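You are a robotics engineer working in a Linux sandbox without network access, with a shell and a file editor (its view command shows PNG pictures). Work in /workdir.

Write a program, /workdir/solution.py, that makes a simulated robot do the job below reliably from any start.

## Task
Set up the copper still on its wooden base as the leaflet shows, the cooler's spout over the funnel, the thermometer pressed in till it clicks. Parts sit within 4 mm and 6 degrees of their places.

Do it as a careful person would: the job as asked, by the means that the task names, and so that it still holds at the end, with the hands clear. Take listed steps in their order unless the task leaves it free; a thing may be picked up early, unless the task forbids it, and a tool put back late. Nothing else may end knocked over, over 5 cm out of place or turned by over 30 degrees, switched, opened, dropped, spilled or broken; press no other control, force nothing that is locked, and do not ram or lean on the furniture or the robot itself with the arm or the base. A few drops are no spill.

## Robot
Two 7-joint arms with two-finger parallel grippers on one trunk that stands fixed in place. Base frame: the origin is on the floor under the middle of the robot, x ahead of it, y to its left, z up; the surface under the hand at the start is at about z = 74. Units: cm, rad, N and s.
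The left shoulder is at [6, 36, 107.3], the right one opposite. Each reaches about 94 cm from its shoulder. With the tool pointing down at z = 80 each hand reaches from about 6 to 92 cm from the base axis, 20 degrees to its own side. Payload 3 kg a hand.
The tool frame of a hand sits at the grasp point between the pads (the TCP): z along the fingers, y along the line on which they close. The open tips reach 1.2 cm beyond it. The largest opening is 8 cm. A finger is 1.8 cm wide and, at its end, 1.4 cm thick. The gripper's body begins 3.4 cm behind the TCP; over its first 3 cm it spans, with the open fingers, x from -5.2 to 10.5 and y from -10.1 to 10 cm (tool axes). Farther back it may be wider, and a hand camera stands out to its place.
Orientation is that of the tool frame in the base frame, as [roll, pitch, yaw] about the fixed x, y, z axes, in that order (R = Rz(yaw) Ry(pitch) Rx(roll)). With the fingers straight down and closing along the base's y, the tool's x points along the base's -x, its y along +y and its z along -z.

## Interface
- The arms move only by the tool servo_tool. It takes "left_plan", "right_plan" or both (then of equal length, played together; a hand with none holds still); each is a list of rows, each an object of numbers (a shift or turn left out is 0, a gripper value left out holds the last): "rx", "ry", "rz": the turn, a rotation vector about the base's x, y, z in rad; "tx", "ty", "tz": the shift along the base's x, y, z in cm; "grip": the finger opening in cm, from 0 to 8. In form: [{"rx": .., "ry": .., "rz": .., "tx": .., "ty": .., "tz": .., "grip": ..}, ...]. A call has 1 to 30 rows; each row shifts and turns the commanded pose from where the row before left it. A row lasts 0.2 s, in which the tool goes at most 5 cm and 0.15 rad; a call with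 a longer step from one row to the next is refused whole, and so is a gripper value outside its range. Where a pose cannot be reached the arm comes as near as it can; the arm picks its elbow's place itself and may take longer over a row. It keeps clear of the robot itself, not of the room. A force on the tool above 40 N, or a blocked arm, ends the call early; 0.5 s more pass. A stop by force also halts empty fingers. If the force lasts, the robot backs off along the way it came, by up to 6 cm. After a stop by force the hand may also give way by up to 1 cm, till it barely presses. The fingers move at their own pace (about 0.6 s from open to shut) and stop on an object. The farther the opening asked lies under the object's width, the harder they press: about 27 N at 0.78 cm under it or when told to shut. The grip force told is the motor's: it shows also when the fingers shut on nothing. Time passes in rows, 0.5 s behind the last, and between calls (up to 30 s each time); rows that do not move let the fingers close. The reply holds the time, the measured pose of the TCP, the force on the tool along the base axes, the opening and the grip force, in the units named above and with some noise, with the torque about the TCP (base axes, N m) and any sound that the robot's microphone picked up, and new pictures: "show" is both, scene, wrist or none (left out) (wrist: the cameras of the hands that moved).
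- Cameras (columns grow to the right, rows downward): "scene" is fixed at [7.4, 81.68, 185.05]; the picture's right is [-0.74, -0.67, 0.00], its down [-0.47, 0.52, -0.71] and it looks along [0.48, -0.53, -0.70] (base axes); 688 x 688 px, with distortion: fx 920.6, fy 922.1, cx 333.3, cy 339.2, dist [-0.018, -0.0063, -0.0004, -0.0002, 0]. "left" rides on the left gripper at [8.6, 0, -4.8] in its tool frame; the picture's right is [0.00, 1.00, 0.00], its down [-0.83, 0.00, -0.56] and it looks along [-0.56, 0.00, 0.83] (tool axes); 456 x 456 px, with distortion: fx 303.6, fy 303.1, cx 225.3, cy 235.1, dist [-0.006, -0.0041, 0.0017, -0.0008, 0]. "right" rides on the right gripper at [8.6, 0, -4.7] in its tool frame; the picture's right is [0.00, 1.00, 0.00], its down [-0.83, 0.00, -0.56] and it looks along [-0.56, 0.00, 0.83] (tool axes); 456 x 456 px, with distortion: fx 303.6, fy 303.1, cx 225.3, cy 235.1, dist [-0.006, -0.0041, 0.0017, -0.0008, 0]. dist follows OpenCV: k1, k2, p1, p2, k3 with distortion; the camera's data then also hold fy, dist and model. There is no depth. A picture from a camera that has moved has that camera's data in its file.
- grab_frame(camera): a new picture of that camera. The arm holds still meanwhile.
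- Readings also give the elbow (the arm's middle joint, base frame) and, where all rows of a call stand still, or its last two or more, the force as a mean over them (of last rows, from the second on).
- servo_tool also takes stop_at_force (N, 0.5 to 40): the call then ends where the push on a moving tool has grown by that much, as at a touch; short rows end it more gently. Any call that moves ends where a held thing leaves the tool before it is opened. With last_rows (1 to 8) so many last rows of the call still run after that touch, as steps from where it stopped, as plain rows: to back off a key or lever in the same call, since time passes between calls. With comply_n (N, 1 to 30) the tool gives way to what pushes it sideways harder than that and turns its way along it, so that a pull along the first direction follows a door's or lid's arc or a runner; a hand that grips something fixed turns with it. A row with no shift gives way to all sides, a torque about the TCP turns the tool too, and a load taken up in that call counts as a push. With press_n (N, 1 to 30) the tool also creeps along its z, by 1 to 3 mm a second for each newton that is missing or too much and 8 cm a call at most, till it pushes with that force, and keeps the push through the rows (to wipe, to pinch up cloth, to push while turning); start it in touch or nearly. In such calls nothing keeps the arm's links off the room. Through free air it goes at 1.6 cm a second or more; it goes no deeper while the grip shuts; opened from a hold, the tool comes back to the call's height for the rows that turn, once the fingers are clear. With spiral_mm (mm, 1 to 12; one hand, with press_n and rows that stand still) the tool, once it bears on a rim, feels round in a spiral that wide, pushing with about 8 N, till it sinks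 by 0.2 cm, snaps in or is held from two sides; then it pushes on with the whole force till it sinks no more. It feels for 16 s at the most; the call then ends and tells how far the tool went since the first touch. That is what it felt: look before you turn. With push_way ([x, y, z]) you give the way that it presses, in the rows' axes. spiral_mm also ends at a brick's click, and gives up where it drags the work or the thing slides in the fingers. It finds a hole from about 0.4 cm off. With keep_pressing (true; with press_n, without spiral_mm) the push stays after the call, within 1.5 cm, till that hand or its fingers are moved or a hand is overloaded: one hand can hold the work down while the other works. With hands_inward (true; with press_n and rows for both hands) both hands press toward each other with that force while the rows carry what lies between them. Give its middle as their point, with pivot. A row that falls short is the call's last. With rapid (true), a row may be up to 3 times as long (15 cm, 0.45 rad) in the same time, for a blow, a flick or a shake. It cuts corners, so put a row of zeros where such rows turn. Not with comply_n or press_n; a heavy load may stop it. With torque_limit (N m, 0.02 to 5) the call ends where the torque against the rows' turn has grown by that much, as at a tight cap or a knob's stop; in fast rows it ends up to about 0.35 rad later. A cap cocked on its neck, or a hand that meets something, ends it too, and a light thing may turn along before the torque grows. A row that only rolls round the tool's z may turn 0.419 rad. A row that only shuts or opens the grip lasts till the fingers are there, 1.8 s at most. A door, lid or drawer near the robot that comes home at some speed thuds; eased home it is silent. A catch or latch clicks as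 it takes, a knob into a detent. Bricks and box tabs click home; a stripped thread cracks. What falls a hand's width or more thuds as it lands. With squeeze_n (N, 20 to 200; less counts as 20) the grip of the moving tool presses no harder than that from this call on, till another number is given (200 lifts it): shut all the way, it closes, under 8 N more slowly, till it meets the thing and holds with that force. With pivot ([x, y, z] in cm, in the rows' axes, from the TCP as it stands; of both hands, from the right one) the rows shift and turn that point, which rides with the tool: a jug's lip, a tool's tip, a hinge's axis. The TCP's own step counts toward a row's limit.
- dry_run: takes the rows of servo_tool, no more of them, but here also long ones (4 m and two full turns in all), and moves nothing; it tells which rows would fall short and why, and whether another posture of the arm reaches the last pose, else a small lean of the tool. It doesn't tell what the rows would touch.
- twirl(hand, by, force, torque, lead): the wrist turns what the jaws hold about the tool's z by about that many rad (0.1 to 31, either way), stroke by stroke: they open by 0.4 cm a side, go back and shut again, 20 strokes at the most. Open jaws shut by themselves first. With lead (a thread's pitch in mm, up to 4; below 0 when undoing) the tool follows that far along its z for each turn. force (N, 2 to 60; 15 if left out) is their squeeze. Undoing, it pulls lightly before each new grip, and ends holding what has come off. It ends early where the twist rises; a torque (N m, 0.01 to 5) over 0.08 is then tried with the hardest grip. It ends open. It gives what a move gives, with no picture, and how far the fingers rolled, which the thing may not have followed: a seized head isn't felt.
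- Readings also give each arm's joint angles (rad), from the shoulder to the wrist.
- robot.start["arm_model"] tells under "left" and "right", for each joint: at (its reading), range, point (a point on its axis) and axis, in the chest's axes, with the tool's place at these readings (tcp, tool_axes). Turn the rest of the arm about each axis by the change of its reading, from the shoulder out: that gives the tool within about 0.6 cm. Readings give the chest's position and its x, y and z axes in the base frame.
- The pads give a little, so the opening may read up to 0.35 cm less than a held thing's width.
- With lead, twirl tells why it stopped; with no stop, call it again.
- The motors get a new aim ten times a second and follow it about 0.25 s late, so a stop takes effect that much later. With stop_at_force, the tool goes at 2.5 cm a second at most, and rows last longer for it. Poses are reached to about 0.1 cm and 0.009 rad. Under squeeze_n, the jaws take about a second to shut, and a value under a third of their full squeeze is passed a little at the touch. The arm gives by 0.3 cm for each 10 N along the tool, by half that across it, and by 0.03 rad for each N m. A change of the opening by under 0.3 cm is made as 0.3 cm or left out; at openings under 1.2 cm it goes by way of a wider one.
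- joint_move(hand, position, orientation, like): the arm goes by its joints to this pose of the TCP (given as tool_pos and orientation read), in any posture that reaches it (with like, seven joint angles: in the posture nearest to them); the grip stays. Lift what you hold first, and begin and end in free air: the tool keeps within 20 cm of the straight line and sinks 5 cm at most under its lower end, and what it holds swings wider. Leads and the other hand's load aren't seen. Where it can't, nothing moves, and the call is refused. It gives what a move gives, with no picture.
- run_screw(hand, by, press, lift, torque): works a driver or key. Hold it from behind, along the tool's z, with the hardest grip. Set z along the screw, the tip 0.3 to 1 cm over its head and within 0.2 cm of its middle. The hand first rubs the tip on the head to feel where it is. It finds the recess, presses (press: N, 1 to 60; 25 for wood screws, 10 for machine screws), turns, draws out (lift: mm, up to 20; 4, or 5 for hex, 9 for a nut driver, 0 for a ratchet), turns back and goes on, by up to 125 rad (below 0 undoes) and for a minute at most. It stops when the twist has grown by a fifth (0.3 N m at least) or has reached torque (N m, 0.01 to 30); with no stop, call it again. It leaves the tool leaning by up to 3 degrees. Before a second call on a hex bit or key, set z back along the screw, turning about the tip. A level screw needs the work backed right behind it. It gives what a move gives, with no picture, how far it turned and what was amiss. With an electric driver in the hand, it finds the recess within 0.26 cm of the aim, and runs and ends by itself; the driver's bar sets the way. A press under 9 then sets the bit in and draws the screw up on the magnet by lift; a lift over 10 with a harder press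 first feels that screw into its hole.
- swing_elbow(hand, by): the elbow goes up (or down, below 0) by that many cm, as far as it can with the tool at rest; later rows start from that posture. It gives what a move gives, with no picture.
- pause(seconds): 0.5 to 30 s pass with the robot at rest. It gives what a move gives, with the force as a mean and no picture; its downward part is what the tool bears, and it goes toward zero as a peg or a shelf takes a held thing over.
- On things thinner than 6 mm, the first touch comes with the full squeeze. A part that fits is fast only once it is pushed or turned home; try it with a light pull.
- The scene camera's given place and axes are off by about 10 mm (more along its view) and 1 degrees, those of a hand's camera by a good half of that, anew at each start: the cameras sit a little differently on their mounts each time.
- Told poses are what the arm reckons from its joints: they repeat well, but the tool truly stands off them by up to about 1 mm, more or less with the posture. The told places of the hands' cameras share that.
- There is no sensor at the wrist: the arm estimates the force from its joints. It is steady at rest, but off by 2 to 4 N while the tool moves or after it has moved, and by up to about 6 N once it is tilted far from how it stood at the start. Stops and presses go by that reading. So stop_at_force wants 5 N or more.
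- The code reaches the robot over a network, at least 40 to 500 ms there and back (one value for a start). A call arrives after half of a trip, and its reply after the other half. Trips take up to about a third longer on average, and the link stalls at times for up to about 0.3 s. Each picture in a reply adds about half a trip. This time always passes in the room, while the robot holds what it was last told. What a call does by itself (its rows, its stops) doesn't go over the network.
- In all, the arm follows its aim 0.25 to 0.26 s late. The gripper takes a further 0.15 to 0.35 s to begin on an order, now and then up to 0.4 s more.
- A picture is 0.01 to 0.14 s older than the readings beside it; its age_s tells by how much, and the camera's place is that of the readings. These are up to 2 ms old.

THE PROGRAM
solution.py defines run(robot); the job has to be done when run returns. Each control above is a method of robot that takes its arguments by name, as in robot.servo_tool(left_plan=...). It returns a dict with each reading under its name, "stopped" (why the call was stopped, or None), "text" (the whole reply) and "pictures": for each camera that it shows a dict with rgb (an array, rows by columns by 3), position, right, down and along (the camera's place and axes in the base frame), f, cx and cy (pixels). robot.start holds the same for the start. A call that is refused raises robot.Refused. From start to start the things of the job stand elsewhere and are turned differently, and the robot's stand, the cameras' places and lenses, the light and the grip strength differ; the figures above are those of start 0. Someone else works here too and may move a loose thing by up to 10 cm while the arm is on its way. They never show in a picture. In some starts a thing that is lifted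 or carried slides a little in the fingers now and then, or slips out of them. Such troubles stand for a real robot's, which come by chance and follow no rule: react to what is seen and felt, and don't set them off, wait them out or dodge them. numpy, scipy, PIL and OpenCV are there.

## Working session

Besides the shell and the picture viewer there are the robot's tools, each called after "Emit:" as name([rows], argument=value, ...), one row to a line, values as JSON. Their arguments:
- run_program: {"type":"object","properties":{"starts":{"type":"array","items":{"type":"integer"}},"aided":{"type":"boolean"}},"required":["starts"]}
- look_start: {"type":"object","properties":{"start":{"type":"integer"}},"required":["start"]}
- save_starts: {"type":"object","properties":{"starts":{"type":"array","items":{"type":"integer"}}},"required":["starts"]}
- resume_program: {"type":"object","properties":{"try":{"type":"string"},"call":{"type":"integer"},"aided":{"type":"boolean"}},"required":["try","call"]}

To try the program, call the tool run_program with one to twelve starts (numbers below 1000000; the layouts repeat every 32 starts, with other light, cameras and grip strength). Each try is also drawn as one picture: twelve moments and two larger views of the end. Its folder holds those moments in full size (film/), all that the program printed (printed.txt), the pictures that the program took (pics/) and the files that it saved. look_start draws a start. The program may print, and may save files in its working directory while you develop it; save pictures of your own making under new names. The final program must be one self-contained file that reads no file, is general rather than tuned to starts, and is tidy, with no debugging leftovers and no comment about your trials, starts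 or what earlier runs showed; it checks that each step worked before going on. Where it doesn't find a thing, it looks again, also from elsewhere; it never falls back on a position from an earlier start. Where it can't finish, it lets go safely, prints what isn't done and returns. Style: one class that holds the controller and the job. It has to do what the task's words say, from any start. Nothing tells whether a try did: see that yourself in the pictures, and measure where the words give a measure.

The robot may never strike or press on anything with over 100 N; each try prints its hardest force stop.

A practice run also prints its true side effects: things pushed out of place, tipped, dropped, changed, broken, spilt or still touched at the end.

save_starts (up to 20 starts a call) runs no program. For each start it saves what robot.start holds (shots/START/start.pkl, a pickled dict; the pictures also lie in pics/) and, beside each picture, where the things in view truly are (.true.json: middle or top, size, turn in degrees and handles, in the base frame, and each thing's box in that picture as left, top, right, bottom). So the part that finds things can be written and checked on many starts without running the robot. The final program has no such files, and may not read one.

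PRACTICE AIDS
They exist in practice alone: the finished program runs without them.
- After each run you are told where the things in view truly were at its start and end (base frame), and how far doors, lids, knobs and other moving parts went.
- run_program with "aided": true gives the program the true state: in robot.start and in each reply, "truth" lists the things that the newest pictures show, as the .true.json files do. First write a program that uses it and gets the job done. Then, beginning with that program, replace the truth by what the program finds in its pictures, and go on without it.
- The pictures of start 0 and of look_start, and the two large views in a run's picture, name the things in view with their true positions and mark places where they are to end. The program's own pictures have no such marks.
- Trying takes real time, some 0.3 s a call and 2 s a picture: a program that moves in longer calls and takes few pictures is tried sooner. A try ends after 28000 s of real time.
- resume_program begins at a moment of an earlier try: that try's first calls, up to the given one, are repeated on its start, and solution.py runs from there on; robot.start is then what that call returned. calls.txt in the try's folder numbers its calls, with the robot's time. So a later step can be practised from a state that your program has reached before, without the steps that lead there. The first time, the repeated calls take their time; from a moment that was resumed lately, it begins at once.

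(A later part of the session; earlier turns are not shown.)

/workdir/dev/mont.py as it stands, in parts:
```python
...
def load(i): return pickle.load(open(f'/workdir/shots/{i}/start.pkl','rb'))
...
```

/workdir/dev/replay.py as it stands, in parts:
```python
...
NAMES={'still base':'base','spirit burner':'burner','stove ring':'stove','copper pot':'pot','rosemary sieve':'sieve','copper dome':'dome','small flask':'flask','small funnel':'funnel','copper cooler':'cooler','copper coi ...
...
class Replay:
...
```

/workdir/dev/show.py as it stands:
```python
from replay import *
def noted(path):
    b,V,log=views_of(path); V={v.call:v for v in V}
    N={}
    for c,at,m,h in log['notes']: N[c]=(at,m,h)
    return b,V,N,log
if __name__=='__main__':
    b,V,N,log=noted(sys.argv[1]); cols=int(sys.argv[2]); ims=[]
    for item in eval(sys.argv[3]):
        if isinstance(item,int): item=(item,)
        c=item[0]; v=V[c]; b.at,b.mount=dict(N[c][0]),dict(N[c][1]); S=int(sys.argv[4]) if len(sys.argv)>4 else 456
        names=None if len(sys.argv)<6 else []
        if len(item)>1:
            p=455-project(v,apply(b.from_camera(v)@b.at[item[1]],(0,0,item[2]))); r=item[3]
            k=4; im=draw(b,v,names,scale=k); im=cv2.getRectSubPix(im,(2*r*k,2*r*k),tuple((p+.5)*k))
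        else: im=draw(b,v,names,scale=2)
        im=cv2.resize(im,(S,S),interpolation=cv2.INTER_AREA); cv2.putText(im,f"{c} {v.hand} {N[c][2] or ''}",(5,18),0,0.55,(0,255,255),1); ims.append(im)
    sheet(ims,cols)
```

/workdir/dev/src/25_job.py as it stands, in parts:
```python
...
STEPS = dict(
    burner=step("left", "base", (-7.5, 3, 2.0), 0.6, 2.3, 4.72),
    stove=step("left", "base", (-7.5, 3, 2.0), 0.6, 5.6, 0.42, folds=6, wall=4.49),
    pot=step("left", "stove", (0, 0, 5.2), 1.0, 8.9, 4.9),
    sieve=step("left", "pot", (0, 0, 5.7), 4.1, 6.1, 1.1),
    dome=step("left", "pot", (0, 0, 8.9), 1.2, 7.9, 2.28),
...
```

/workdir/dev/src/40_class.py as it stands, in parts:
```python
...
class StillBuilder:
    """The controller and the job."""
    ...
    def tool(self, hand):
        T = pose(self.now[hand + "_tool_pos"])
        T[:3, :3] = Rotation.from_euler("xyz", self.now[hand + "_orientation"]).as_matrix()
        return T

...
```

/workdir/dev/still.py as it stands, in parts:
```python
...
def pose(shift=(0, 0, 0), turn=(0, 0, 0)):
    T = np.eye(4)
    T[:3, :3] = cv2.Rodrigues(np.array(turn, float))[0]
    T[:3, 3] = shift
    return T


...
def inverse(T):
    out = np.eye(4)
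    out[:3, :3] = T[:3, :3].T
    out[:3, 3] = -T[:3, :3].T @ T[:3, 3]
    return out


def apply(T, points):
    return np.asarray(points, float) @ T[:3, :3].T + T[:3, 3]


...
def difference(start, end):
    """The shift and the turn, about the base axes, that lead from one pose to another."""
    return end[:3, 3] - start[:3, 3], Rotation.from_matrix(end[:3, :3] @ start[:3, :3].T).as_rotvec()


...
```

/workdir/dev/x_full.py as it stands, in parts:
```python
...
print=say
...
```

```bash
cd /workdir/dev && cat > t_calls.py <<'EOF'
from replay import *
log=pickle.load(open(sys.argv[1]+'/log.pkl','rb')); h=sys.argv[2]; a,b=int(sys.argv[3]),int(sys.argv[4])
prev=None
for k,(n,kw,r) in enumerate(log['calls']):
    if h+'_tool_pos' not in r: 
        if a<=k+1<=b: print(k+1,n,list(r)); 
        continue
    T=pose(r[h+'_tool_pos']); T[:3,:3]=Rotation.from_euler('xyz',r[h+'_orientation']).as_matrix()
    if a<=k+1<=b:
        rows=kw.get(h+'_plan',[]); cmd=np.array([sum(x.get(c,0) for x in rows) for c in('tx','ty','tz','rx','ry','rz')])
        s,t=difference(prev,T)
        print(k+1,n[:5],len(rows),'t%.1f'%r['time_s'],T[:3,3],'cmd',cmd[:3],np.degrees(cmd[3:]),'err',s-cmd[:3],np.degrees(t-cmd[3:]),'F',np.array(r[h+'_force']),'w',r[h+'_gripper_width'],(r['stopped'] or '')[:30])
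    prev=T
EOF
python3 t_calls.py ../runs/011_start5 left 98 120; python3 - <<'EOF'
import pickle
log=pickle.load(open('/workdir/runs/011_start5/log.pkl','rb'))
print(log['calls'][105][2]['text']); print(log['calls'][64][2]['text'])
EOF
```

```text
98 servo 1 t181.7 [90.94 31.28 83.  ] cmd [0 0 0] [0. 0. 0.] err [0.02 0.03 0.04] [ 0.06 -0.29 -0.09] F [ 1.7 -0.7  2.1] w 4.95 
99 servo 4 t183.4 [90.9  31.23 85.88] cmd [0. 0. 3.] [0. 0. 0.] err [-0.04 -0.05 -0.12] [0. 0. 0.] F [ 0.7 -1.6 -3.1] w 4.95 
100 grab_frame ['stopped', 'text', 'taken', 'truth', 'pictures']
101 servo 15 t188.1 [80.46 11.24 93.1 ] cmd [-10.46 -20.03   7.24] [  0.1   -0.52 -13.89] err [ 0.02  0.04 -0.02] [ 0.17 -0.15  0.38] F [ 1.1 -0.4 -3.4] w 4.95 
102 grab_frame ['stopped', 'text', 'taken', 'truth', 'pictures']
103 servo 2 t190.0 [80.74 11.25 92.1 ] cmd [ 0.3  -0.05 -1.  ] [-0.27  1.15 -0.31] err [-0.02  0.06 -0.  ] [ 0.1  -0.11 -0.26] F [-0.1 -0.8 -3.4] w 4.95 
104 grab_frame ['stopped', 'text', 'taken', 'truth', 'pictures']
105 servo 2 t192.0 [80.77 11.18 91.68] cmd [ 0.03 -0.06 -0.5 ] [-0.13  0.13  0.4 ] err [ 0.   -0.01  0.08] [-0.4   0.06  0.11] F [-0.2 -0.5 -2.6] w 4.95 
106 servo 11 t194.1 [80.7  11.21 90.95] cmd [-0.    0.01 -1.98] [ 0.4  -0.06 -0.11] err [-0.07  0.02  1.25] [-0.11  0.4   0.16] F [-0.6  0.4 -3.5] w 4.95 stopped in row 6 (left hand): 
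107 servo 3 t195.6 [80.79 11.2  92.29] cmd [0.   0.   1.35] [0. 0. 0.] err [ 0.09 -0.01 -0.01] [ 0.29 -0.31 -0.05] F [-0.2 -1.7 -2.9] w 4.95 
108 grab_frame ['stopped', 'text', 'taken', 'truth', 'pictures']
109 servo 2 t197.6 [80.7  11.22 92.1 ] cmd [-0.06  0.01 -0.19] [-0.2  -0.56 -0.06] err [-0.03  0.01 -0.  ] [0.08 0.06 0.06] F [ 0.2 -0.8 -3.2] w 4.95 
110 grab_frame ['stopped', 'text', 'taken', 'truth', 'pictures']
111 servo 2 t199.6 [80.55 11.27 91.72] cmd [-0.21  0.05 -0.41] [-0.89 -2.6   0.12] err [ 0.06 -0.    0.03] [-0.43  0.09 -0.11] F [-0.3 -1.4 -4.3] w 4.95 
112 servo 11 t202.0 [80.45 11.21 90.98] cmd [-0.06  0.   -1.93] [ 0.43 -0.09  0.12] err [-0.04 -0.06  1.19] [-0.38 -0.34 -0.15] F [ 0.5 -2.3 -2.6] w 4.95 stopped in row 7 (left hand): 
113 servo 3 t203.4 [80.52 11.25 92.4 ] cmd [0.   0.   1.41] [0. 0. 0.] err [0.07 0.04 0.01] [0.11 0.45 0.  ] F [ 0.  -0.3 -3.5] w 4.95 
114 grab_frame ['stopped', 'text', 'taken', 'truth', 'pictures']
115 servo 2 t205.5 [80.75 11.17 92.1 ] cmd [ 0.36 -0.07 -0.28] [0.98 2.24 0.19] err [-0.13 -0.01 -0.02] [ 0.07 -0.43 -0.19] F [ 1.8 -1.4 -4. ] w 4.95 
116 grab_frame ['stopped', 'text', 'taken', 'truth', 'pictures']
117 servo 2 t207.5 [80.99 11.18 91.63] cmd [ 0.17  0.03 -0.48] [-0.07  0.28  0.72] err [ 0.07 -0.02  0.01] [0.16 0.11 0.14] F [ 0.8 -1.6 -3.8] w 4.95 
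118 servo 11 t209.6 [80.98 11.18 91.19] cmd [-0.07  0.02 -1.91] [-0.16 -0.11 -0.14] err [ 0.06 -0.02  1.47] [ 0.24 -0.03  0.2 ] F [ 0.7 -0.9 -2.3] w 4.95 stopped in row 6 (left hand): 
119 servo 3 t211.0 [81.01 11.18 92.22] cmd [0.   0.   1.13] [0. 0. 0.] err [ 0.03  0.   -0.1 ] [0. 0. 0.] F [ 0.7  0.2 -3.8] w 4.95 
120 grab_frame ['stopped', 'text', 'taken', 'truth', 'pictures']
time_s: 194.1
left_tool_pos: [80.7, 11.21, 90.95]
left_orientation: [-3.133, 0.469, 2.908]
left_force: [-0.6, 0.4, -3.5]
left_moment: [-0.03, 0.1, 0.12]
left_gripper_width: 4.95
left_grip_force: 40.9
left_joint angles: [0.269, 0.744, 0.058, 1.559, -0.164, 0.375, 0.206]
left_elbow: [32.39, 28.18, 124.99]
right_tool_pos: [47.97, -41.95, 103.98]
right_orientation: [-3.14, 0.002, 3.14]
right_force: [-0.7, 1.4, -0.7]
right_moment: [0.04, -0.09, 0.31]
right_gripper_width: 7.99
right_grip_force: 0.0
right_joint angles: [0.148, -0.351, -0.279, 2.515, -0.117, 0.965, -0.047]
right_elbow: [2.99, -38.81, 139.7]
left joints allow a turn about the tool's z of: [4.363, -2.443]
chest position: [0.0, 0.0, 107.3]
chest axes: [[1.0, 0.0, 0.0], [0.0, 1.0, 0.0], [0.0, 0.0, 1.0]]
stopped in row 6 (left hand): the force on the tool changed by as much as was asked; the commanded pose now lies on the row's line, as far along as the tool got
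time_s: 128.4
left_tool_pos: [73.93, 22.56, 82.73]
left_orientation: [3.138, 0.161, 2.969]
left_force: [-0.5, -1.1, -2.0]
left_moment: [-0.08, -0.23, -0.11]
left_gripper_width: 0.0
left_grip_force: 31.8
left_joint angles: [0.086, 0.7, 0.117, 1.759, -0.157, 0.529, 0.126]
left_elbow: [32.39, 32.81, 126.2]
right_tool_pos: [47.98, -41.97, 103.98]
right_orientation: [-3.14, 0.002, 3.14]
right_force: [-1.3, 0.6, -1.3]
right_moment: [0.07, -0.16, 0.28]
right_gripper_width: 7.99
right_grip_force: 0.0
right_joint angles: [0.148, -0.351, -0.281, 2.515, -0.117, 0.965, -0.047]
right_elbow: [2.99, -38.81, 139.7]
left joints allow a turn about the tool's z of: [4.189, -2.618]
chest position: [0.0, 0.0, 107.3]
chest axes: [[1.0, 0.0, 0.0], [0.0, 1.0, 0.0], [0.0, 0.0, 1.0]]
stopped in row 4 (left hand): the held thing left the tool; the commanded pose is now the measured one
```

```bash
cd /workdir/dev && cat > t_creep.py <<'EOF'
from replay import *
for run in sys.argv[1:]:
    R=Replay(run); b=StillBuilder(R); D={'left':[],'right':[]}
    calls=R.log['calls']
    for k,(n,kw,r) in enumerate(calls):
        if n=='grab_frame':
            h=kw['camera']; p=r['pictures'][h]
            told=pose(p['position']); told[:3,:3]=Rotation.from_matrix(np.array([p[k] for k in ("right","down","along")]).T).as_matrix()
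            s,t=difference(b.tool(h),told@inverse(b.camera[h])); D[h].append(np.r_[s,np.degrees(t)])
        else: b.now.update(r)
    for h in D:
        d=np.array(D[h]); print(run[-8:],h,len(d),'mean',d.mean(0),'sd',d.std(0))
print(p['position'],p['right'],p['age_s'], r.keys())
print(np.array(D['left'])[10:40])
EOF
python3 t_creep.py ../runs/011_start{0,5,4}
```

```text
1_start0 left 48 mean [ 0.07 -0.   -0.    0.02 -0.06 -0.01] sd [0.05 0.02 0.02 0.04 0.05 0.04]
1_start0 right 47 mean [-0.01 -0.04 -0.02 -0.04 -0.03  0.07] sd [0.04 0.08 0.03 0.05 0.06 0.04]
1_start5 left 46 mean [ 0.06 -0.01 -0.01  0.03  0.   -0.02] sd [0.05 0.03 0.02 0.04 0.05 0.05]
1_start5 right 11 mean [-0.01 -0.02  0.    0.03 -0.04  0.04] sd [0.05 0.04 0.04 0.06 0.06 0.11]
1_start4 left 69 mean [ 0.05 -0.02 -0.01  0.03 -0.01 -0.06] sd [0.04 0.02 0.02 0.04 0.06 0.04]
1_start4 right 34 mean [-0.02 -0.07 -0.03 -0.02  0.04  0.07] sd [0.03 0.06 0.04 0.06 0.06 0.05]
[ 70.47  13.75 113.67] [ 0.24  0.97 -0.02] 0.037 dict_keys(['stopped', 'text', 'time_s', 'left_tool_pos', 'left_orientation', 'left_force', 'left_moment', 'left_gripper_width', 'left_grip_force', 'left_joint angles', 'left_elbow', 'right_tool_pos', 'right_orientation', 'right_force', 'right_moment', 'right_gripper_width', 'right_grip_force', 'right_joint angles', 'right_elbow', "left joints allow a turn about the tool's z of", 'chest position', 'chest axes', 'truth', 'pictures'])
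[[ 0.07 -0.09  0.01  0.04 -0.12 -0.04]
 [ 0.07 -0.04 -0.03 -0.03 -0.01 -0.04]
 [ 0.06 -0.03 -0.   -0.04 -0.1  -0.07]
 [-0.04 -0.02 -0.07  0.04  0.17 -0.18]
 [ 0.03 -0.03  0.   -0.03 -0.11 -0.16]
 [-0.04  0.02 -0.04 -0.01  0.06 -0.12]
 [ 0.01 -0.04 -0.01 -0.02  0.06 -0.05]
 [-0.    0.02 -0.04  0.06  0.01 -0.07]
 [ 0.01  0.   -0.02  0.03 -0.02 -0.06]
 [ 0.02 -0.01 -0.    0.05  0.   -0.06]
 [-0.    0.02 -0.03  0.08  0.03 -0.11]
 [ 0.04 -0.02 -0.01  0.06 -0.09  0.02]
 [ 0.07  0.02 -0.    0.08  0.   -0.03]
 [ 0.05  0.01  0.    0.01  0.06 -0.02]
 [ 0.06 -0.01  0.    0.05 -0.06  0.01]
 [ 0.09 -0.01 -0.    0.08 -0.03 -0.01]
 [ 0.08 -0.04 -0.   -0.01  0.04 -0.02]
 [ 0.07 -0.02 -0.02 -0.01  0.06 -0.01]
 [ 0.08 -0.01 -0.01  0.08  0.02 -0.09]
 [ 0.    0.   -0.02  0.    0.07 -0.16]
 [ 0.04 -0.03 -0.03  0.05 -0.04 -0.09]
 [ 0.04  0.01 -0.    0.04  0.02 -0.04]
 [ 0.03  0.01 -0.01  0.03  0.02 -0.05]
 [ 0.01  0.03 -0.02  0.01  0.04 -0.08]
 [ 0.04 -0.01 -0.03  0.02 -0.03 -0.  ]
 [ 0.02 -0.02 -0.03  0.02  0.04 -0.07]
 [ 0.03  0.01 -0.02  0.02  0.06 -0.05]
 [ 0.05  0.02 -0.02  0.   -0.07 -0.06]
 [-0.03 -0.04 -0.03  0.16  0.11 -0.11]
 [ 0.01 -0.01  0.    0.07 -0.05 -0.07]]
```

```bash
cd /workdir/dev && python3 t_calls.py ../runs/011_start5 left 28 98 | cut -c1-175
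```

```text
28 servo 5 t59.8 [ 47.96  42.02 104.02] cmd [-12.96   5.82   0.23] [-0.32  0.29  0.03] err [-0.04  0.02  0.02] [-0.21 -0.11  0.03] F [-1.3  1.5  0.1] w 7.99 
29 servo 5 t74.7 [ 53.02  25.88 103.86] cmd [  5.02 -16.06  -0.23] [ 0.21  0.11 -0.03] err [ 0.04 -0.08  0.07] [0.09 0.11 0.09] F [-1.3  1.  -1.9] w 7.99 
30 grab_frame ['stopped', 'text', 'taken', 'truth', 'pictures']
31 servo 6 t77.7 [60.6  25.77 85.21] cmd [  7.54  -0.17 -18.62] [ 0.73 -9.27  9.88] err [ 0.04  0.06 -0.03] [ 0.06  0.18 -0.16] F [-0.5  0.5  0.6] w 7.99 
32 grab_frame ['stopped', 'text', 'taken', 'truth', 'pictures']
33 servo 3 t79.9 [61.43 25.85 79.85] cmd [ 0.84  0.08 -5.41] [-0.06 -0.18  0.15] err [-0.01  0.    0.05] [-0.01 -0.12  0.28] F [ 0.4 -0.2  1.2] w 6.3 
34 servo 5 t82.4 [61.42 25.89 76.26] cmd [ 0.01 -0.   -3.55] [ 0.01  0.12 -0.28] err [-0.02  0.04 -0.04] [ 0.04 -0.11 -0.22] F [-0.4 -0.7  0.3] w 6.3 
35 grab_frame ['stopped', 'text', 'taken', 'truth', 'pictures']
36 servo 2 t84.3 [61.52 25.84 76.29] cmd [ 0.1  -0.04  0.04] [-0.04  0.11  0.22] err [-0.   -0.01 -0.01] [ 0.04 -0.11 -0.22] F [0.  0.3 0. ] w 6.3 
37 servo 1 t86.3 [61.55 25.85 76.3 ] cmd [0 0 0] [0. 0. 0.] err [0.03 0.01 0.01] [-0.21  0.54  0.44] F [ 0.4 -0.1  1. ] w 4.65 
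38 servo 4 t87.9 [61.53 25.89 79.31] cmd [0. 0. 3.] [0. 0. 0.] err [-0.02  0.04  0.01] [0. 0. 0.] F [-0.9  0.4 -1.9] w 4.65 
39 grab_frame ['stopped', 'text', 'taken', 'truth', 'pictures']
40 servo 13 t92.2 [80.28 11.22 80.82] cmd [ 18.8  -14.67   1.54] [ -0.29  -1.08 -33.59] err [-0.05 -0.   -0.03] [-0.09 -0.22  0.03] F [-0.5 -2.3 -0.9] w 4.65 
41 grab_frame ['stopped', 'text', 'taken', 'truth', 'pictures']
42 servo 2 t94.2 [80.45 11.19 79.91] cmd [ 0.13 -0.02 -0.96] [ 0.27 -0.13 -0.22] err [ 0.04 -0.01  0.05] [ 0.23 -0.03 -0.38] F [ 1.4 -1.3 -1.3] w 4.65 
43 grab_frame ['stopped', 'text', 'taken', 'truth', 'pictures']
44 servo 2 t96.1 [80.63 11.14 79.08] cmd [ 0.19 -0.03 -0.76] [0.8  2.14 0.38] err [-0.01 -0.02 -0.07] [-0.13  0.13  0.15] F [-0.9 -0.2 -2.8] w 4.65 
45 servo 9 t97.7 [80.66 11.16 78.81] cmd [ 0.01  0.02 -1.43] [ 0.12 -0.13 -0.15] err [ 0.02 -0.    1.16] [-0.15  0.08  0.15] F [-1.1 -1.1  1.1] w 4.65 stopped in row 4 (left h
46 servo 3 t99.2 [80.64 11.14 79.9 ] cmd [0.   0.   1.04] [0. 0. 0.] err [-0.02 -0.02  0.05] [0. 0. 0.] F [-0.6 -1.6  0.2] w 4.65 
47 grab_frame ['stopped', 'text', 'taken', 'truth', 'pictures']
48 servo 2 t101.3 [80.42 11.23 79.77] cmd [-0.21  0.05 -0.03] [-0.92 -2.12 -0.29] err [-0.01  0.04 -0.1 ] [-0.21  0.11 -0.03] F [-0.4 -0.4 -1.4] w 4.65 
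49 grab_frame ['stopped', 'text', 'taken', 'truth', 'pictures']
50 servo 2 t103.2 [80.42 11.19 79.39] cmd [ 0.01 -0.04 -0.42] [ 0.26 -0.1  -0.05] err [-0.01 -0.    0.04] [ 0.29 -0.2   0.04] F [-1.3 -2.5  0. ] w 4.65 
51 servo 9 t105.9 [80.48 11.18 78.31] cmd [ 0.01  0.   -1.54] [-0.29  0.2  -0.04] err [ 0.05 -0.01  0.46] [-0.16  0.06  0.07] F [-0.7 -0.5  0.4] w 4.65 stopped in row 9 (left 
52 servo 1 t107.4 [80.48 11.18 78.31] cmd [0 0 0] [0. 0. 0.] err [0. 0. 0.] [0. 0. 0.] F [-1.  -0.5  0.4] w 6.37 
53 servo 7 t109.6 [79.67 11.61 86.73] cmd [-0.79  0.36  8.42] [0. 0. 0.] err [-0.02  0.07 -0.  ] [0. 0. 0.] F [ 0.  -1.5  0.4] w 6.37 
54 servo 1 t111.1 [79.68 11.61 86.73] cmd [0 0 0] [0. 0. 0.] err [0.01 0.   0.  ] [0. 0. 0.] F [ 0.  -1.4  0.3] w 7.95 
55 grab_frame ['stopped', 'text', 'taken', 'truth', 'pictures']
56 servo 8 t114.4 [ 59.62  27.02 103.82] cmd [-20.04  15.5   17.06] [ 2.26  9.78 23.65] err [-0.02 -0.09  0.03] [ 0.06 -0.19 -0.08] F [-0.4 -0.3  0.6] w 7.95 
57 grab_frame ['stopped', 'text', 'taken', 'truth', 'pictures']
58 servo 6 t117.9 [73.08 22.7  88.46] cmd [ 13.47  -4.3  -15.28] [-0.89 -8.96 -9.98] err [-0.01 -0.02 -0.08] [-0.06  0.18  0.19] F [ 0.4 -0.2 -0.3] w 7.95 
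59 grab_frame ['stopped', 'text', 'taken', 'truth', 'pictures']
60 servo 3 t120.6 [73.95 22.58 83.13] cmd [ 0.82 -0.13 -5.36] [ 0.06 -0.18 -0.19] err [0.05 0.01 0.03] [-0.06  0.18  0.08] F [-0.2  0.4 -1.2] w 1.98 
61 servo 5 t123.0 [73.86 22.61 79.59] cmd [-0.05 -0.01 -3.53] [ 0.06 -0.18 -0.08] err [-0.04  0.04 -0.01] [-0.12 -0.15 -0.21] F [-0.1  0.7 -0.5] w 1.98 
62 grab_frame ['stopped', 'text', 'taken', 'truth', 'pictures']
63 servo 2 t125.0 [73.87 22.6  79.62] cmd [-0.   -0.06  0.01] [0.12 0.15 0.24] err [0.01 0.05 0.02] [-0.12 -0.15 -0.24] F [-0.2  0.4 -0.6] w 1.98 
64 servo 1 t126.4 [73.87 22.6  79.62] cmd [0 0 0] [0. 0. 0.] err [0. 0. 0.] [0.19 0.02 0.49] F [0.3 1.8 0.5] w 0.36 
65 servo 4 t128.4 [73.93 22.56 82.73] cmd [0. 0. 3.] [0. 0. 0.] err [ 0.06 -0.04  0.11] [ 0.12  0.04 -0.04] F [-0.5 -1.1 -2. ] w 0.0 stopped in row 4 (left hand): 
66 servo 1 t129.9 [73.92 22.56 82.72] cmd [0 0 0] [0. 0. 0.] err [-0.01  0.   -0.01] [0. 0. 0.] F [-0.5 -1.  -1.8] w 2.01 
67 servo 7 t132.2 [73.09 22.64 91.19] cmd [-0.79  0.12  8.44] [0. 0. 0.] err [-0.04 -0.04  0.03] [0. 0. 0.] F [ 0.5 -1.2  0.9] w 2.01 
68 servo 1 t133.8 [73.09 22.63 91.16] cmd [0 0 0] [0. 0. 0.] err [ 0.   -0.01 -0.03] [0. 0. 0.] F [ 0.4 -1.3  1. ] w 7.99 
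69 servo 6 t135.9 [ 59.73  27.17 103.79] cmd [-13.41   4.48  12.63] [0.59 9.22 9.85] err [ 0.05  0.06 -0.  ] [ 0.08 -0.12 -0.03] F [-1.9  0.5  0.4] w 7.99 
70 grab_frame ['stopped', 'text', 'taken', 'truth', 'pictures']
71 servo 6 t139.7 [73.42 22.6  88.56] cmd [ 13.65  -4.48 -15.25] [-0.75 -9.03 -8.24] err [ 0.04 -0.09  0.02] [-0.01  0.17  0.11] F [-1.5 -1.   1. ] w 7.99 
72 grab_frame ['stopped', 'text', 'taken', 'truth', 'pictures']
73 servo 3 t142.4 [74.1  22.61 83.07] cmd [ 0.72 -0.03 -5.46] [ 0.01 -0.17 -0.08] err [-0.04  0.04 -0.03] [ 0.01 -0.12  0.14] F [-1.1  0.4 -0.8] w 1.98 
74 servo 5 t144.8 [74.18 22.59 79.61] cmd [ 0.04 -0.04 -3.47] [-0.01  0.12 -0.14] err [0.04 0.02 0.01] [-0.03  0.   -0.38] F [-0.5 -0.6 -0.2] w 1.98 
75 grab_frame ['stopped', 'text', 'taken', 'truth', 'pictures']
76 servo 2 t146.8 [74.1  22.57 79.63] cmd [-0.05 -0.02 -0.01] [ 0.03 -0.    0.43] err [-0.03 -0.    0.03] [ 0.03 -0.    0.1 ] F [-0.5  0.9 -0.1] w 1.98 
77 servo 1 t148.2 [74.12 22.56 79.63] cmd [0 0 0] [0. 0. 0.] err [ 0.02 -0.01  0.  ] [ 0.06 -0.01 -0.11] F [0.4 1.3 0. ] w 0.36 
78 servo 4 t149.9 [74.11 22.6  82.59] cmd [0. 0. 3.] [0. 0. 0.] err [-0.01  0.04 -0.04] [-0.3  -0.02  0.07] F [-0.3 -0.2 -1.7] w 0.36 
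79 grab_frame ['stopped', 'text', 'taken', 'truth', 'pictures']
80 servo 13 t154.3 [78.62  7.07 84.19] cmd [  4.51 -15.47   1.58] [  1.21  -0.11 -15.04] err [ 0.   -0.06  0.02] [ 0.08 -0.13  0.24] F [-0.4  0.4 -2.4] w 0.36 
81 grab_frame ['stopped', 'text', 'taken', 'truth', 'pictures']
82 servo 2 t156.3 [78.52  7.22 83.19] cmd [-0.01  0.14 -0.99] [-0.02  0.07 -0.41] err [-0.09  0.01 -0.01] [ 0.14  0.06 -0.04] F [ 0.   0.9 -3.2] w 0.36 
83 grab_frame ['stopped', 'text', 'taken', 'truth', 'pictures']
84 servo 2 t158.4 [78.6   7.2  82.65] cmd [ 0.08 -0.02 -0.51] [-0.15 -0.04  0.04] err [-0.   -0.   -0.03] [-0.03  0.06 -0.07] F [-1.  -0.4 -1.1] w 0.36 
85 servo 9 t161.2 [78.71  7.17 81.61] cmd [ 0.    0.   -1.47] [ 0.03 -0.06  0.07] err [ 0.11 -0.03  0.43] [ 0.07  0.01 -0.05] F [-0.9  0.5 -2.4] w 0.36 stopped in row 9 (left 
86 servo 1 t162.6 [78.71  7.17 81.63] cmd [0 0 0] [0. 0. 0.] err [0.   0.   0.02] [0. 0. 0.] F [-0.9 -0.1 -0.2] w 2.05 
87 servo 7 t164.9 [78.    7.35 90.1 ] cmd [-0.76  0.22  8.44] [0. 0. 0.] err [ 0.05 -0.04  0.03] [0. 0. 0.] F [ 1.2 -1.5 -1. ] w 2.05 
88 servo 1 t166.8 [78.    7.34 90.1 ] cmd [0 0 0] [0. 0. 0.] err [ 0.   -0.01  0.  ] [0. 0. 0.] F [ 1.1 -1.5 -1. ] w 7.99 
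89 grab_frame ['stopped', 'text', 'taken', 'truth', 'pictures']
90 servo 8 t170.1 [ 64.95  31.56 103.79] cmd [-13.02  24.16  13.69] [ 0.75  9.1  23.44] err [-0.03  0.06 -0.  ] [ 0.1  -0.02 -0.08] F [-0.3 -0.3 -1.1] w 7.99 
91 grab_frame ['stopped', 'text', 'taken', 'truth', 'pictures']
92 servo 7 t173.2 [88.68 31.29 91.3 ] cmd [ 23.84  -0.17 -12.46] [ -0.11 -27.5    0.07] err [-0.11 -0.1  -0.03] [-0.08 -0.11  0.  ] F [ 1.4 -0.9 -1.4] w 7.99 
93 grab_frame ['stopped', 'text', 'taken', 'truth', 'pictures']
94 servo 3 t175.4 [91.41 31.4  86.33] cmd [ 2.64  0.07 -4.9 ] [0.08 0.11 0.02] err [ 0.09  0.04 -0.07] [-0.08  0.17 -0.01] F [-0.6 -1.2 -1. ] w 6.5 
95 servo 5 t177.8 [91.34 31.41 82.96] cmd [-0.09 -0.04 -3.43] [ 0.08 -0.17  0.01] err [0.02 0.05 0.06] [-0.08  0.11 -0.01] F [0.9 0.  0.3] w 6.5 
96 grab_frame ['stopped', 'text', 'taken', 'truth', 'pictures']
97 servo 2 t179.7 [90.92 31.25 82.96] cmd [-0.39 -0.09 -0.06] [ 0.08 -0.11  0.01] err [-0.03 -0.07  0.06] [-0.08  0.11 -0.01] F [ 0.9 -1.3 -0.8] w 6.5 
98 servo 1 t181.7 [90.94 31.28 83.  ] cmd [0 0 0] [0. 0. 0.] err [0.02 0.03 0.04] [ 0.06 -0.29 -0.09] F [ 1.7 -0.7  2.1] w 4.95 
```

```bash
cd /workdir/dev && cat > t_slide.py <<'EOF'
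from replay import *
from collections import defaultdict
for run in sys.argv[1:]:
    log=pickle.load(open(run+'/log.pkl','rb')); now=dict(log['start']); last={}; still={}
    def tool(h):
        T=pose(now[h+'_tool_pos']); T[:3,:3]=Rotation.from_euler('xyz',now[h+'_orientation']).as_matrix(); return T
    print(run)
    for k,(n,kw,r) in enumerate(log['calls']):
        if n!='grab_frame': now.update(r)
        if r.get('stopped') and 'force on the tool changed' not in r['stopped']: print('  call',k+1,r['stopped'][:90])
        if 'heard' in r: print('  call',k+1,'heard',r['heard'])
        for t in r.get('truth') or []:
            nm=NAMES.get(t['name'],t['name']); c=np.array(t['centre']); heldby=None
            for h in('left','right'):
                loc=apply(inverse(tool(h)),c)
                if now[h+'_grip_force']>10 and nm in STEPS and abs(now[h+'_gripper_width']-STEPS[nm].width)<.2 and np.linalg.norm(loc)<7.5: heldby=h; break
            if heldby:
                if nm in last and np.linalg.norm(loc-last[nm][0])>.2: print('  call',k+1,nm,'slid',loc-last[nm][0],'world',tool(h)[:3,:3]@(loc-last[nm][0]),'tilt',last[nm][1],t['tilt'],'since',last[nm][2])
                last[nm]=loc,t['tilt'],k+1; still.pop(nm,None)
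            else:
                last.pop(nm,None)
                if nm in still and np.linalg.norm(c-still[nm][0])>.3: print('  call',k+1,nm,'moved',c-still[nm][0],'tilt',t['tilt'],'yaw',still[nm][2],t['yaw'],'since',still[nm][1])
                still[nm]=c,k+1,t['yaw']
EOF
python3 t_slide.py ../runs/011_start* ../runs/009* ../runs/010*
```

```text
../runs/011_start0
  call 40 burner slid [0.1  0.04 0.25] world [-0.01  0.05 -0.27] tilt 0 2 since 39
  call 275 pipe moved [ 0.6 -1.  -5.5] tilt 102 yaw -88.0 -80.0 since 274
../runs/011_start1
../runs/011_start2
../runs/011_start4
  call 301 pipe moved [0.  0.4 2. ] tilt 5 yaw -105.0 -106.0 since 300
  call 306 pipe moved [-0.1 -0.2 -1.6] tilt 0 yaw -106.0 -105.0 since 305
  call 318 pipe moved [0.1 0.4 2. ] tilt 5 yaw -106.0 -105.0 since 317
  call 320 pipe moved [ 0.2 -0.1 -0.2] tilt 3 yaw -105.0 -106.0 since 319
  call 322 pipe moved [-0.1 -0.1 -0.3] tilt 2 yaw -106.0 -106.0 since 321
  call 323 pipe moved [ 0.  -0.2 -1.5] tilt 2 yaw -106.0 -105.0 since 322
  call 329 heard snap
../runs/011_start5
  call 65 stopped in row 4 (left hand): the held thing left the tool; the commanded pose is now the 
../runs/011_start6
../runs/009_start3Traceback (most recent call last):
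  File "/workdir/dev/t_slide.py", line 4, in <module>
    log=pickle.load(open(run+'/log.pkl','rb')); now=dict(log['start']); last={}; still={}
                    ~~~~^^^^^^^^^^^^^^^^^^^^^
FileNotFoundError: [Errno 2] No such file or directory: '../runs/010_start3/log.pkl'
```

```bash
cd /workdir && tail -22 runs/011_start1/dev.txt | cut -c1-170; echo; grep -n "== funnel" -A22 runs/011_start2/dev.txt | cut -c1-170;  grep -n "== pipe" -A14 runs/011_start{4,6}/dev.txt | cut -c1-190
```

```text
   [call 233] STOP stopped in row 16 (right hand): touch
  contact [0.02 0.1  0.13] w2.23
  confirm 237 coil [83.41 -2.82  9.9 ] y-56.0 l0.0 d [0.21 0.19 0.  ] e0.50 c0.29 n337 TRUE d[ 0.41  0.18 -0.  ] tilt0 
== pipe right cost 1.8 call 239 q [ 0.26 -0.01]
  confirm 241 pipe [ 62.33 -23.84   1.6 ] y-107.4 l0.0 d [0.13 0.05 0.  ] e0.81 c0.65 n242 TRUE d[ 0.23 -0.04 -0.  ] tilt0 
   [call 243] STOP stopped in row 3 (right hand): touch
== pipe right cost 1.8 call 247 q [0.25 0.  ]
  confirm 249 pipe [ 62.35 -23.87   1.6 ] y-107.4 l0.0 d [ 0.02 -0.03  0.  ] e0.80 c0.66 n240 TRUE d[ 0.15 -0.07  0.  ] tilt0 
   [call 251] STOP stopped in row 3 (right hand): touch
== pipe right cost 1.8 call 255 q [0.24 0.01]
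  confirm 257 pipe [ 62.33 -23.83   1.6 ] y-107.4 l0.0 d [-0.01  0.04  0.  ] e0.82 c0.66 n240 TRUE d[ 0.13 -0.03  0.  ] tilt0 
   [call 259] STOP stopped in row 3 (right hand): touch
== pipe right cost 1.8 call 263 q [0.23 0.02]
  confirm 265 pipe [ 62.38 -23.82   1.6 ] y-107.4 l0.0 d [0.05 0.01 0.  ] e0.83 c0.66 n241 TRUE d[ 0.18 -0.02  0.  ] tilt0 
   [call 267] STOP stopped in row 3 (right hand): touch
== pipe right cost 1.8 call 271 q [0.22 0.03]
  confirm 273 pipe [ 62.38 -23.8    1.6 ] y-107.4 l0.0 d [-0.    0.03  0.  ] e0.81 c0.65 n240 TRUE d[0.18 0.   0.  ] tilt0 
   [call 275] STOP stopped in row 3 (right hand): touch
Not finished: the pipe doesn't go into its place. Not in place: pipe, thermometer
cpu 46
left [ 0.56  0.22 -0.09] [-0.47  0.21  0.6 ]
right [-0.39 -0.19  0.3 ] [ 0.31  0.42 -0.06]

70:== funnel right cost 0.5 call 163 q [0.42 0.18]
71-  confirm 165 funnel [58.97 -4.53  1.9 ] y-90.2 l0.0 d [-0.06  0.02  0.  ] e0.94 c0.61 n172 TRUE d[-0.03 -0.03  0.05] tilt0 
72-  confirm 168 funnel [58.97 -4.5   1.9 ] y-90.2 l0.0 d [ 0.01  0.02 -0.  ] e0.54 c0.58 n272 TRUE d[-0.03 -0.    0.05] tilt0 
73-  feel 172 w3.68 d [-0.07 -0.3   0.14] [-2.26  1.61 -0.01] e0.64 n272 TRUE d[-0.12 -0.22  0.02] tilt1 
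74-  feel 174 w3.68 d [0.16 0.13 0.07] [ 2.46 -3.43  0.  ] e0.54 n289 flask [-0.09 -0.13] e1.00 TRUE d[-0.14 -0.09  0.01] tilt2 
75-  feel 176 w3.68 d [-0.4  -0.24  0.13] [-1.85  2.08 -0.16] e0.59 n297 flask [0.   0.04] e0.98 TRUE d[-0.4  -0.29  0.17] tilt2 
76-   [call 178] STOP stopped in row 6 (right hand): touch
77-  contact [0.05 0.01 1.26] w3.68
78-  feel 180 w3.68 d [-0.18 -0.13  0.07] [-0.37  0.12 -0.1 ] e0.56 n307 flask [-0.01  0.  ] e0.98 TRUE d[-0.51 -0.51  0.17] tilt1 
79-  feel 182 w3.68 d [-0.1  -0.09  0.05] [-0.41 -0.07 -0.06] e0.59 n307 flask [-0.02 -0.02] e0.99 TRUE d[-0.59 -0.63  0.18] tilt1 
80-   [call 184] STOP stopped in row 6 (right hand): touch
81-  contact [0.03 0.06 1.31] w3.68
82-  feel 186 w3.68 d [-0.06 -0.02 -0.03] [-0.67  1.33  0.13] e0.54 n296 flask [ 0.04 -0.  ] e0.98 TRUE d[-0.53 -0.63  0.11] tilt2 
83-  feel 188 w3.68 d [-0.02  0.03  0.01] [0.12 0.28 0.05] e0.53 n296 flask [ 0.   -0.01] e0.97 TRUE d[-0.54 -0.57  0.05] tilt3 
84-   [call 190] STOP stopped in row 5 (right hand): touch
85-  contact [0.2  0.01 1.2 ] w3.68
86-  feel 192 w3.68 d [-0.05  0.    0.02] [0.04 0.4  0.06] e0.53 n297 flask [-0.02 -0.  ] e0.97 TRUE d[-0.55 -0.57  0.05] tilt3 
87-  feel 194 w3.68 d [-0.01  0.01  0.01] [-0.19  0.33  0.07] e0.53 n299 flask [0.03 0.01] e0.98 TRUE d[-0.55 -0.6   0.03] tilt3 
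88-   [call 196] STOP stopped in row 6 (right hand): touch
89-  contact [-0.15  0.03  1.2 ] w3.68
90-  feel 198 w3.68 d [-0.11 -0.03  0.06] [ 0.29  0.04 -0.  ] e0.55 n297 flask [-0.    0.01] e0.96 TRUE d[-0.61 -0.67  0.1 ] tilt3 
91-  feel 200 w3.68 d [0.07 0.03 0.09] [ 0.45 -1.69 -0.  ] e0.56 n308 flask [0.01 0.  ] e0.97 TRUE d[-0.58 -0.6   0.18] tilt3 
92-   [call 202] STOP stopped in row 5 (right hand): touch
runs/011_start4/dev.txt:113:== pipe right cost 1.8 call 251 q [ 0.41 -0.21]
runs/011_start4/dev.txt-114-  confirm 253 pipe [ 67.32 -27.2    1.6 ] y-85.0 l0.0 d [-0.04  0.04 -0.  ] e0.89 c0.70 n209 TRUE d[ 0.02 -0.2  -0.  ] tilt0 
runs/011_start4/dev.txt-115-  confirm 256 pipe [ 67.36 -27.15   1.6 ] y-85.0 l0.0 d [0.04 0.05 0.  ] e0.85 c0.65 n319 TRUE d[ 0.06 -0.15 -0.  ] tilt0 
runs/011_start4/dev.txt-116-  feel 260 w1.12 d [-0.03 -0.44 -0.08] [1.08 1.01 0.26] e0.73 n249 TRUE d[ 0.12 -0.64 -0.14] tilt2 
runs/011_start4/dev.txt-117-  feel 262 w1.12 d [-0.12 -0.15  0.01] [-0.59  0.84 -0.01] e0.71 n257 dome [ 0.01 -0.09] e0.81 coil [ 0.02 -0.01] e0.51 TRUE d[ 0.01 -0.55  0.04] tilt2 
runs/011_start4/dev.txt-118-  feel 264 w1.12 d [-0.03 -0.01 -0.03] [-0.53  0.58  0.08] e0.72 n266 dome [-0.03 -0.03] e0.71 coil [-0.01 -0.02] e0.57 TRUE d[-0.01 -0.34  0.01] tilt1 
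runs/011_start4/dev.txt-119-   [call 266] STOP stopped in row 12 (right hand): touch
runs/011_start4/dev.txt-120-  contact [-0.02  0.01  0.15] w1.12
runs/011_start4/dev.txt-121-  confirm 270 pipe [79.62  3.43 19.7 ] y-105.0 l0.0 d [0.04 0.09 0.  ] e0.84 c0.67 n217 TRUE d[ 0.12 -0.17  0.  ] tilt0 
runs/011_start4/dev.txt-122-== thermometer left cost 0.7 call 273 q [0.34 0.37]
runs/011_start4/dev.txt-123-  confirm 275 thermometer [58.09 -2.63  0.88] y-92.2 l0.0 d [0.17 0.05 0.  ] e0.84 c0.61 n119 TRUE d[ 0.19 -0.03 -0.02] tilt0 
runs/011_start4/dev.txt-124-  confirm 278 thermometer [58.23 -2.75  0.88] y-92.2 l0.0 d [ 0.15 -0.11  0.  ] e0.51 c0.41 n190 TRUE d[ 0.33 -0.15 -0.02] tilt0 
runs/011_start4/dev.txt-125-  feel 282 w3.30 d [ 0.36 -0.22 -0.39] [ 1.8   5.53 -0.25] e0.60 n176 TRUE d[ 1.   -0.43 -0.39] tilt0 
runs/011_start4/dev.txt-126-  feel 284 w3.30 d [-0.59  0.12  0.14] [0.27 1.77 0.06] e0.52 n202 pipe [-0.    0.14] e0.84 TRUE d[ 0.41 -0.12 -0.16] tilt6 
runs/011_start4/dev.txt-127-  feel 286 w3.30 d [ 0.08 -0.01 -0.01] [-0.03  0.09 -0.01] e0.56 n202 pipe [ 0.01 -0.01] e0.84 TRUE d[ 0.45 -0.12 -0.14] tilt8 
--
runs/011_start6/dev.txt:97:== pipe right cost 2.2 call 227 q [0.28 0.  ]
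runs/011_start6/dev.txt-98-  confirm 229 pipe [ 58.82 -22.04   1.6 ] y-82.2 l0.0 d [-0.04  0.04  0.  ] e0.84 c0.65 n243 TRUE d[-0.18 -0.04  0.  ] tilt0 
runs/011_start6/dev.txt-99-  confirm 232 pipe [ 58.79 -22.07   1.6 ] y-81.9 l0.0 d [-0.02 -0.03  0.  ] e0.86 c0.65 n301 TRUE d[-0.21 -0.07  0.  ] tilt0 
runs/011_start6/dev.txt-100-  feel 236 w1.09 d [ 0.09 -0.36 -0.23] [-4.97 -0.1  -2.71] e0.62 n245 TRUE d[-0.04  0.04 -0.27] tilt1 
runs/011_start6/dev.txt-101-  feel 238 w1.09 d [ 0.3   0.09 -0.82] [-4.29  1.25 -2.67] e0.41 n280 dome [-0.12  0.01] e0.70 coil [-0.07 -0.03] e0.47 TRUE d[ 0.55  0.46 -1.07] tilt5 
runs/011_start6/dev.txt-102-  feel 240 w1.09 d [0.24 2.06 0.03] [ 9.12 -1.67  4.99] e0.38 n261 dome [-0.02 -0.05] e0.71 coil [-0.04 -0.04] e0.43 TRUE d[ 0.91  1.79 -1.09] tilt10 
runs/011_start6/dev.txt-103-  contact [ 0.02 -0.02 -0.37] w1.09
runs/011_start6/dev.txt-104-  confirm 246 pipe [80.58  5.88 19.7 ] y-92.5 l0.0 d [ 0.09 -0.02 -0.  ] e0.15 c0.08 n240 TRUE d[ 2.88  6.78 13.1 ] tilt124 NO
runs/011_start6/dev.txt-105-cpu 45
runs/011_start6/dev.txt-106-left [0.12 0.12 0.85] [-0.05  0.17 -0.58]
runs/011_start6/dev.txt-107-right [ 0.81 -0.24  0.2 ] [ 0.55  0.29 -0.13]
```

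```bash
cd /workdir/dev && python3 t_calls.py ../runs/011_start1 right 240 246 | cut -c1-200; ls ../runs/011_start1/film; python3 show.py ../runs/011_start1 2 "[239,241]" 600
```

```text
240 servo 11 t371.1 [ 59.7  -22.49  91.7 ] cmd [  6.68   1.3  -12.27] [-25.22 -26.94  68.  ] err [ 0.04  0.06 -0.09] [ 0.02  0.32 -0.12] F [-1.3 -0.3 -0.4] w 8.0 
241 grab_frame ['stopped', 'text', 'taken', 'truth', 'pictures']
242 servo 3 t373.4 [ 62.63 -22.93  87.2 ] cmd [ 2.93 -0.39 -4.51] [ 0.11 -0.24  0.05] err [ 0.   -0.05  0.01] [ 0.21 -0.1  -0.19] F [ 0.  -1.1 -2.9] w 2.68 
243 servo 5 t375.0 [ 62.65 -22.96  85.99] cmd [-0.    0.05 -3.51] [-0.21  0.1   0.19] err [ 0.02 -0.08  2.3 ] [ 0.21 -0.1  -0.19] F [-1.1 -1.1 -1.5] w 2.67 stopped in row 3 (right hand):
244 servo 7 t377.1 [ 59.72 -22.54  93.56] cmd [-2.84  0.39  7.6 ] [0. 0. 0.] err [-0.09  0.03 -0.03] [-0.37  0.36  0.14] F [ 1.1 -1.  -2.7] w 2.68 
245 servo 1 t378.8 [ 59.73 -22.53  93.57] cmd [0 0 0] [0. 0. 0.] err [0.01 0.01 0.01] [0. 0. 0.] F [ 0.9 -0.8 -2.6] w 7.96 
246 servo 11 t381.6 [ 53.   -23.82 104.  ] cmd [-6.82 -1.3  10.43] [ 25.42  26.79 -68.27] err [ 0.09  0.01 -0.  ] [-0.24 -0.16 -0.02] F [ 0.8 -1.  -2. ] w 7.96 
00_0s.png
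01_26s.png
02_51s.png
03_83s.png
04_111s.png
05_131s.png
06_165s.png
07_199s.png
08_253s.png
09_299s.png
10_375s.png
11_437s.png
```

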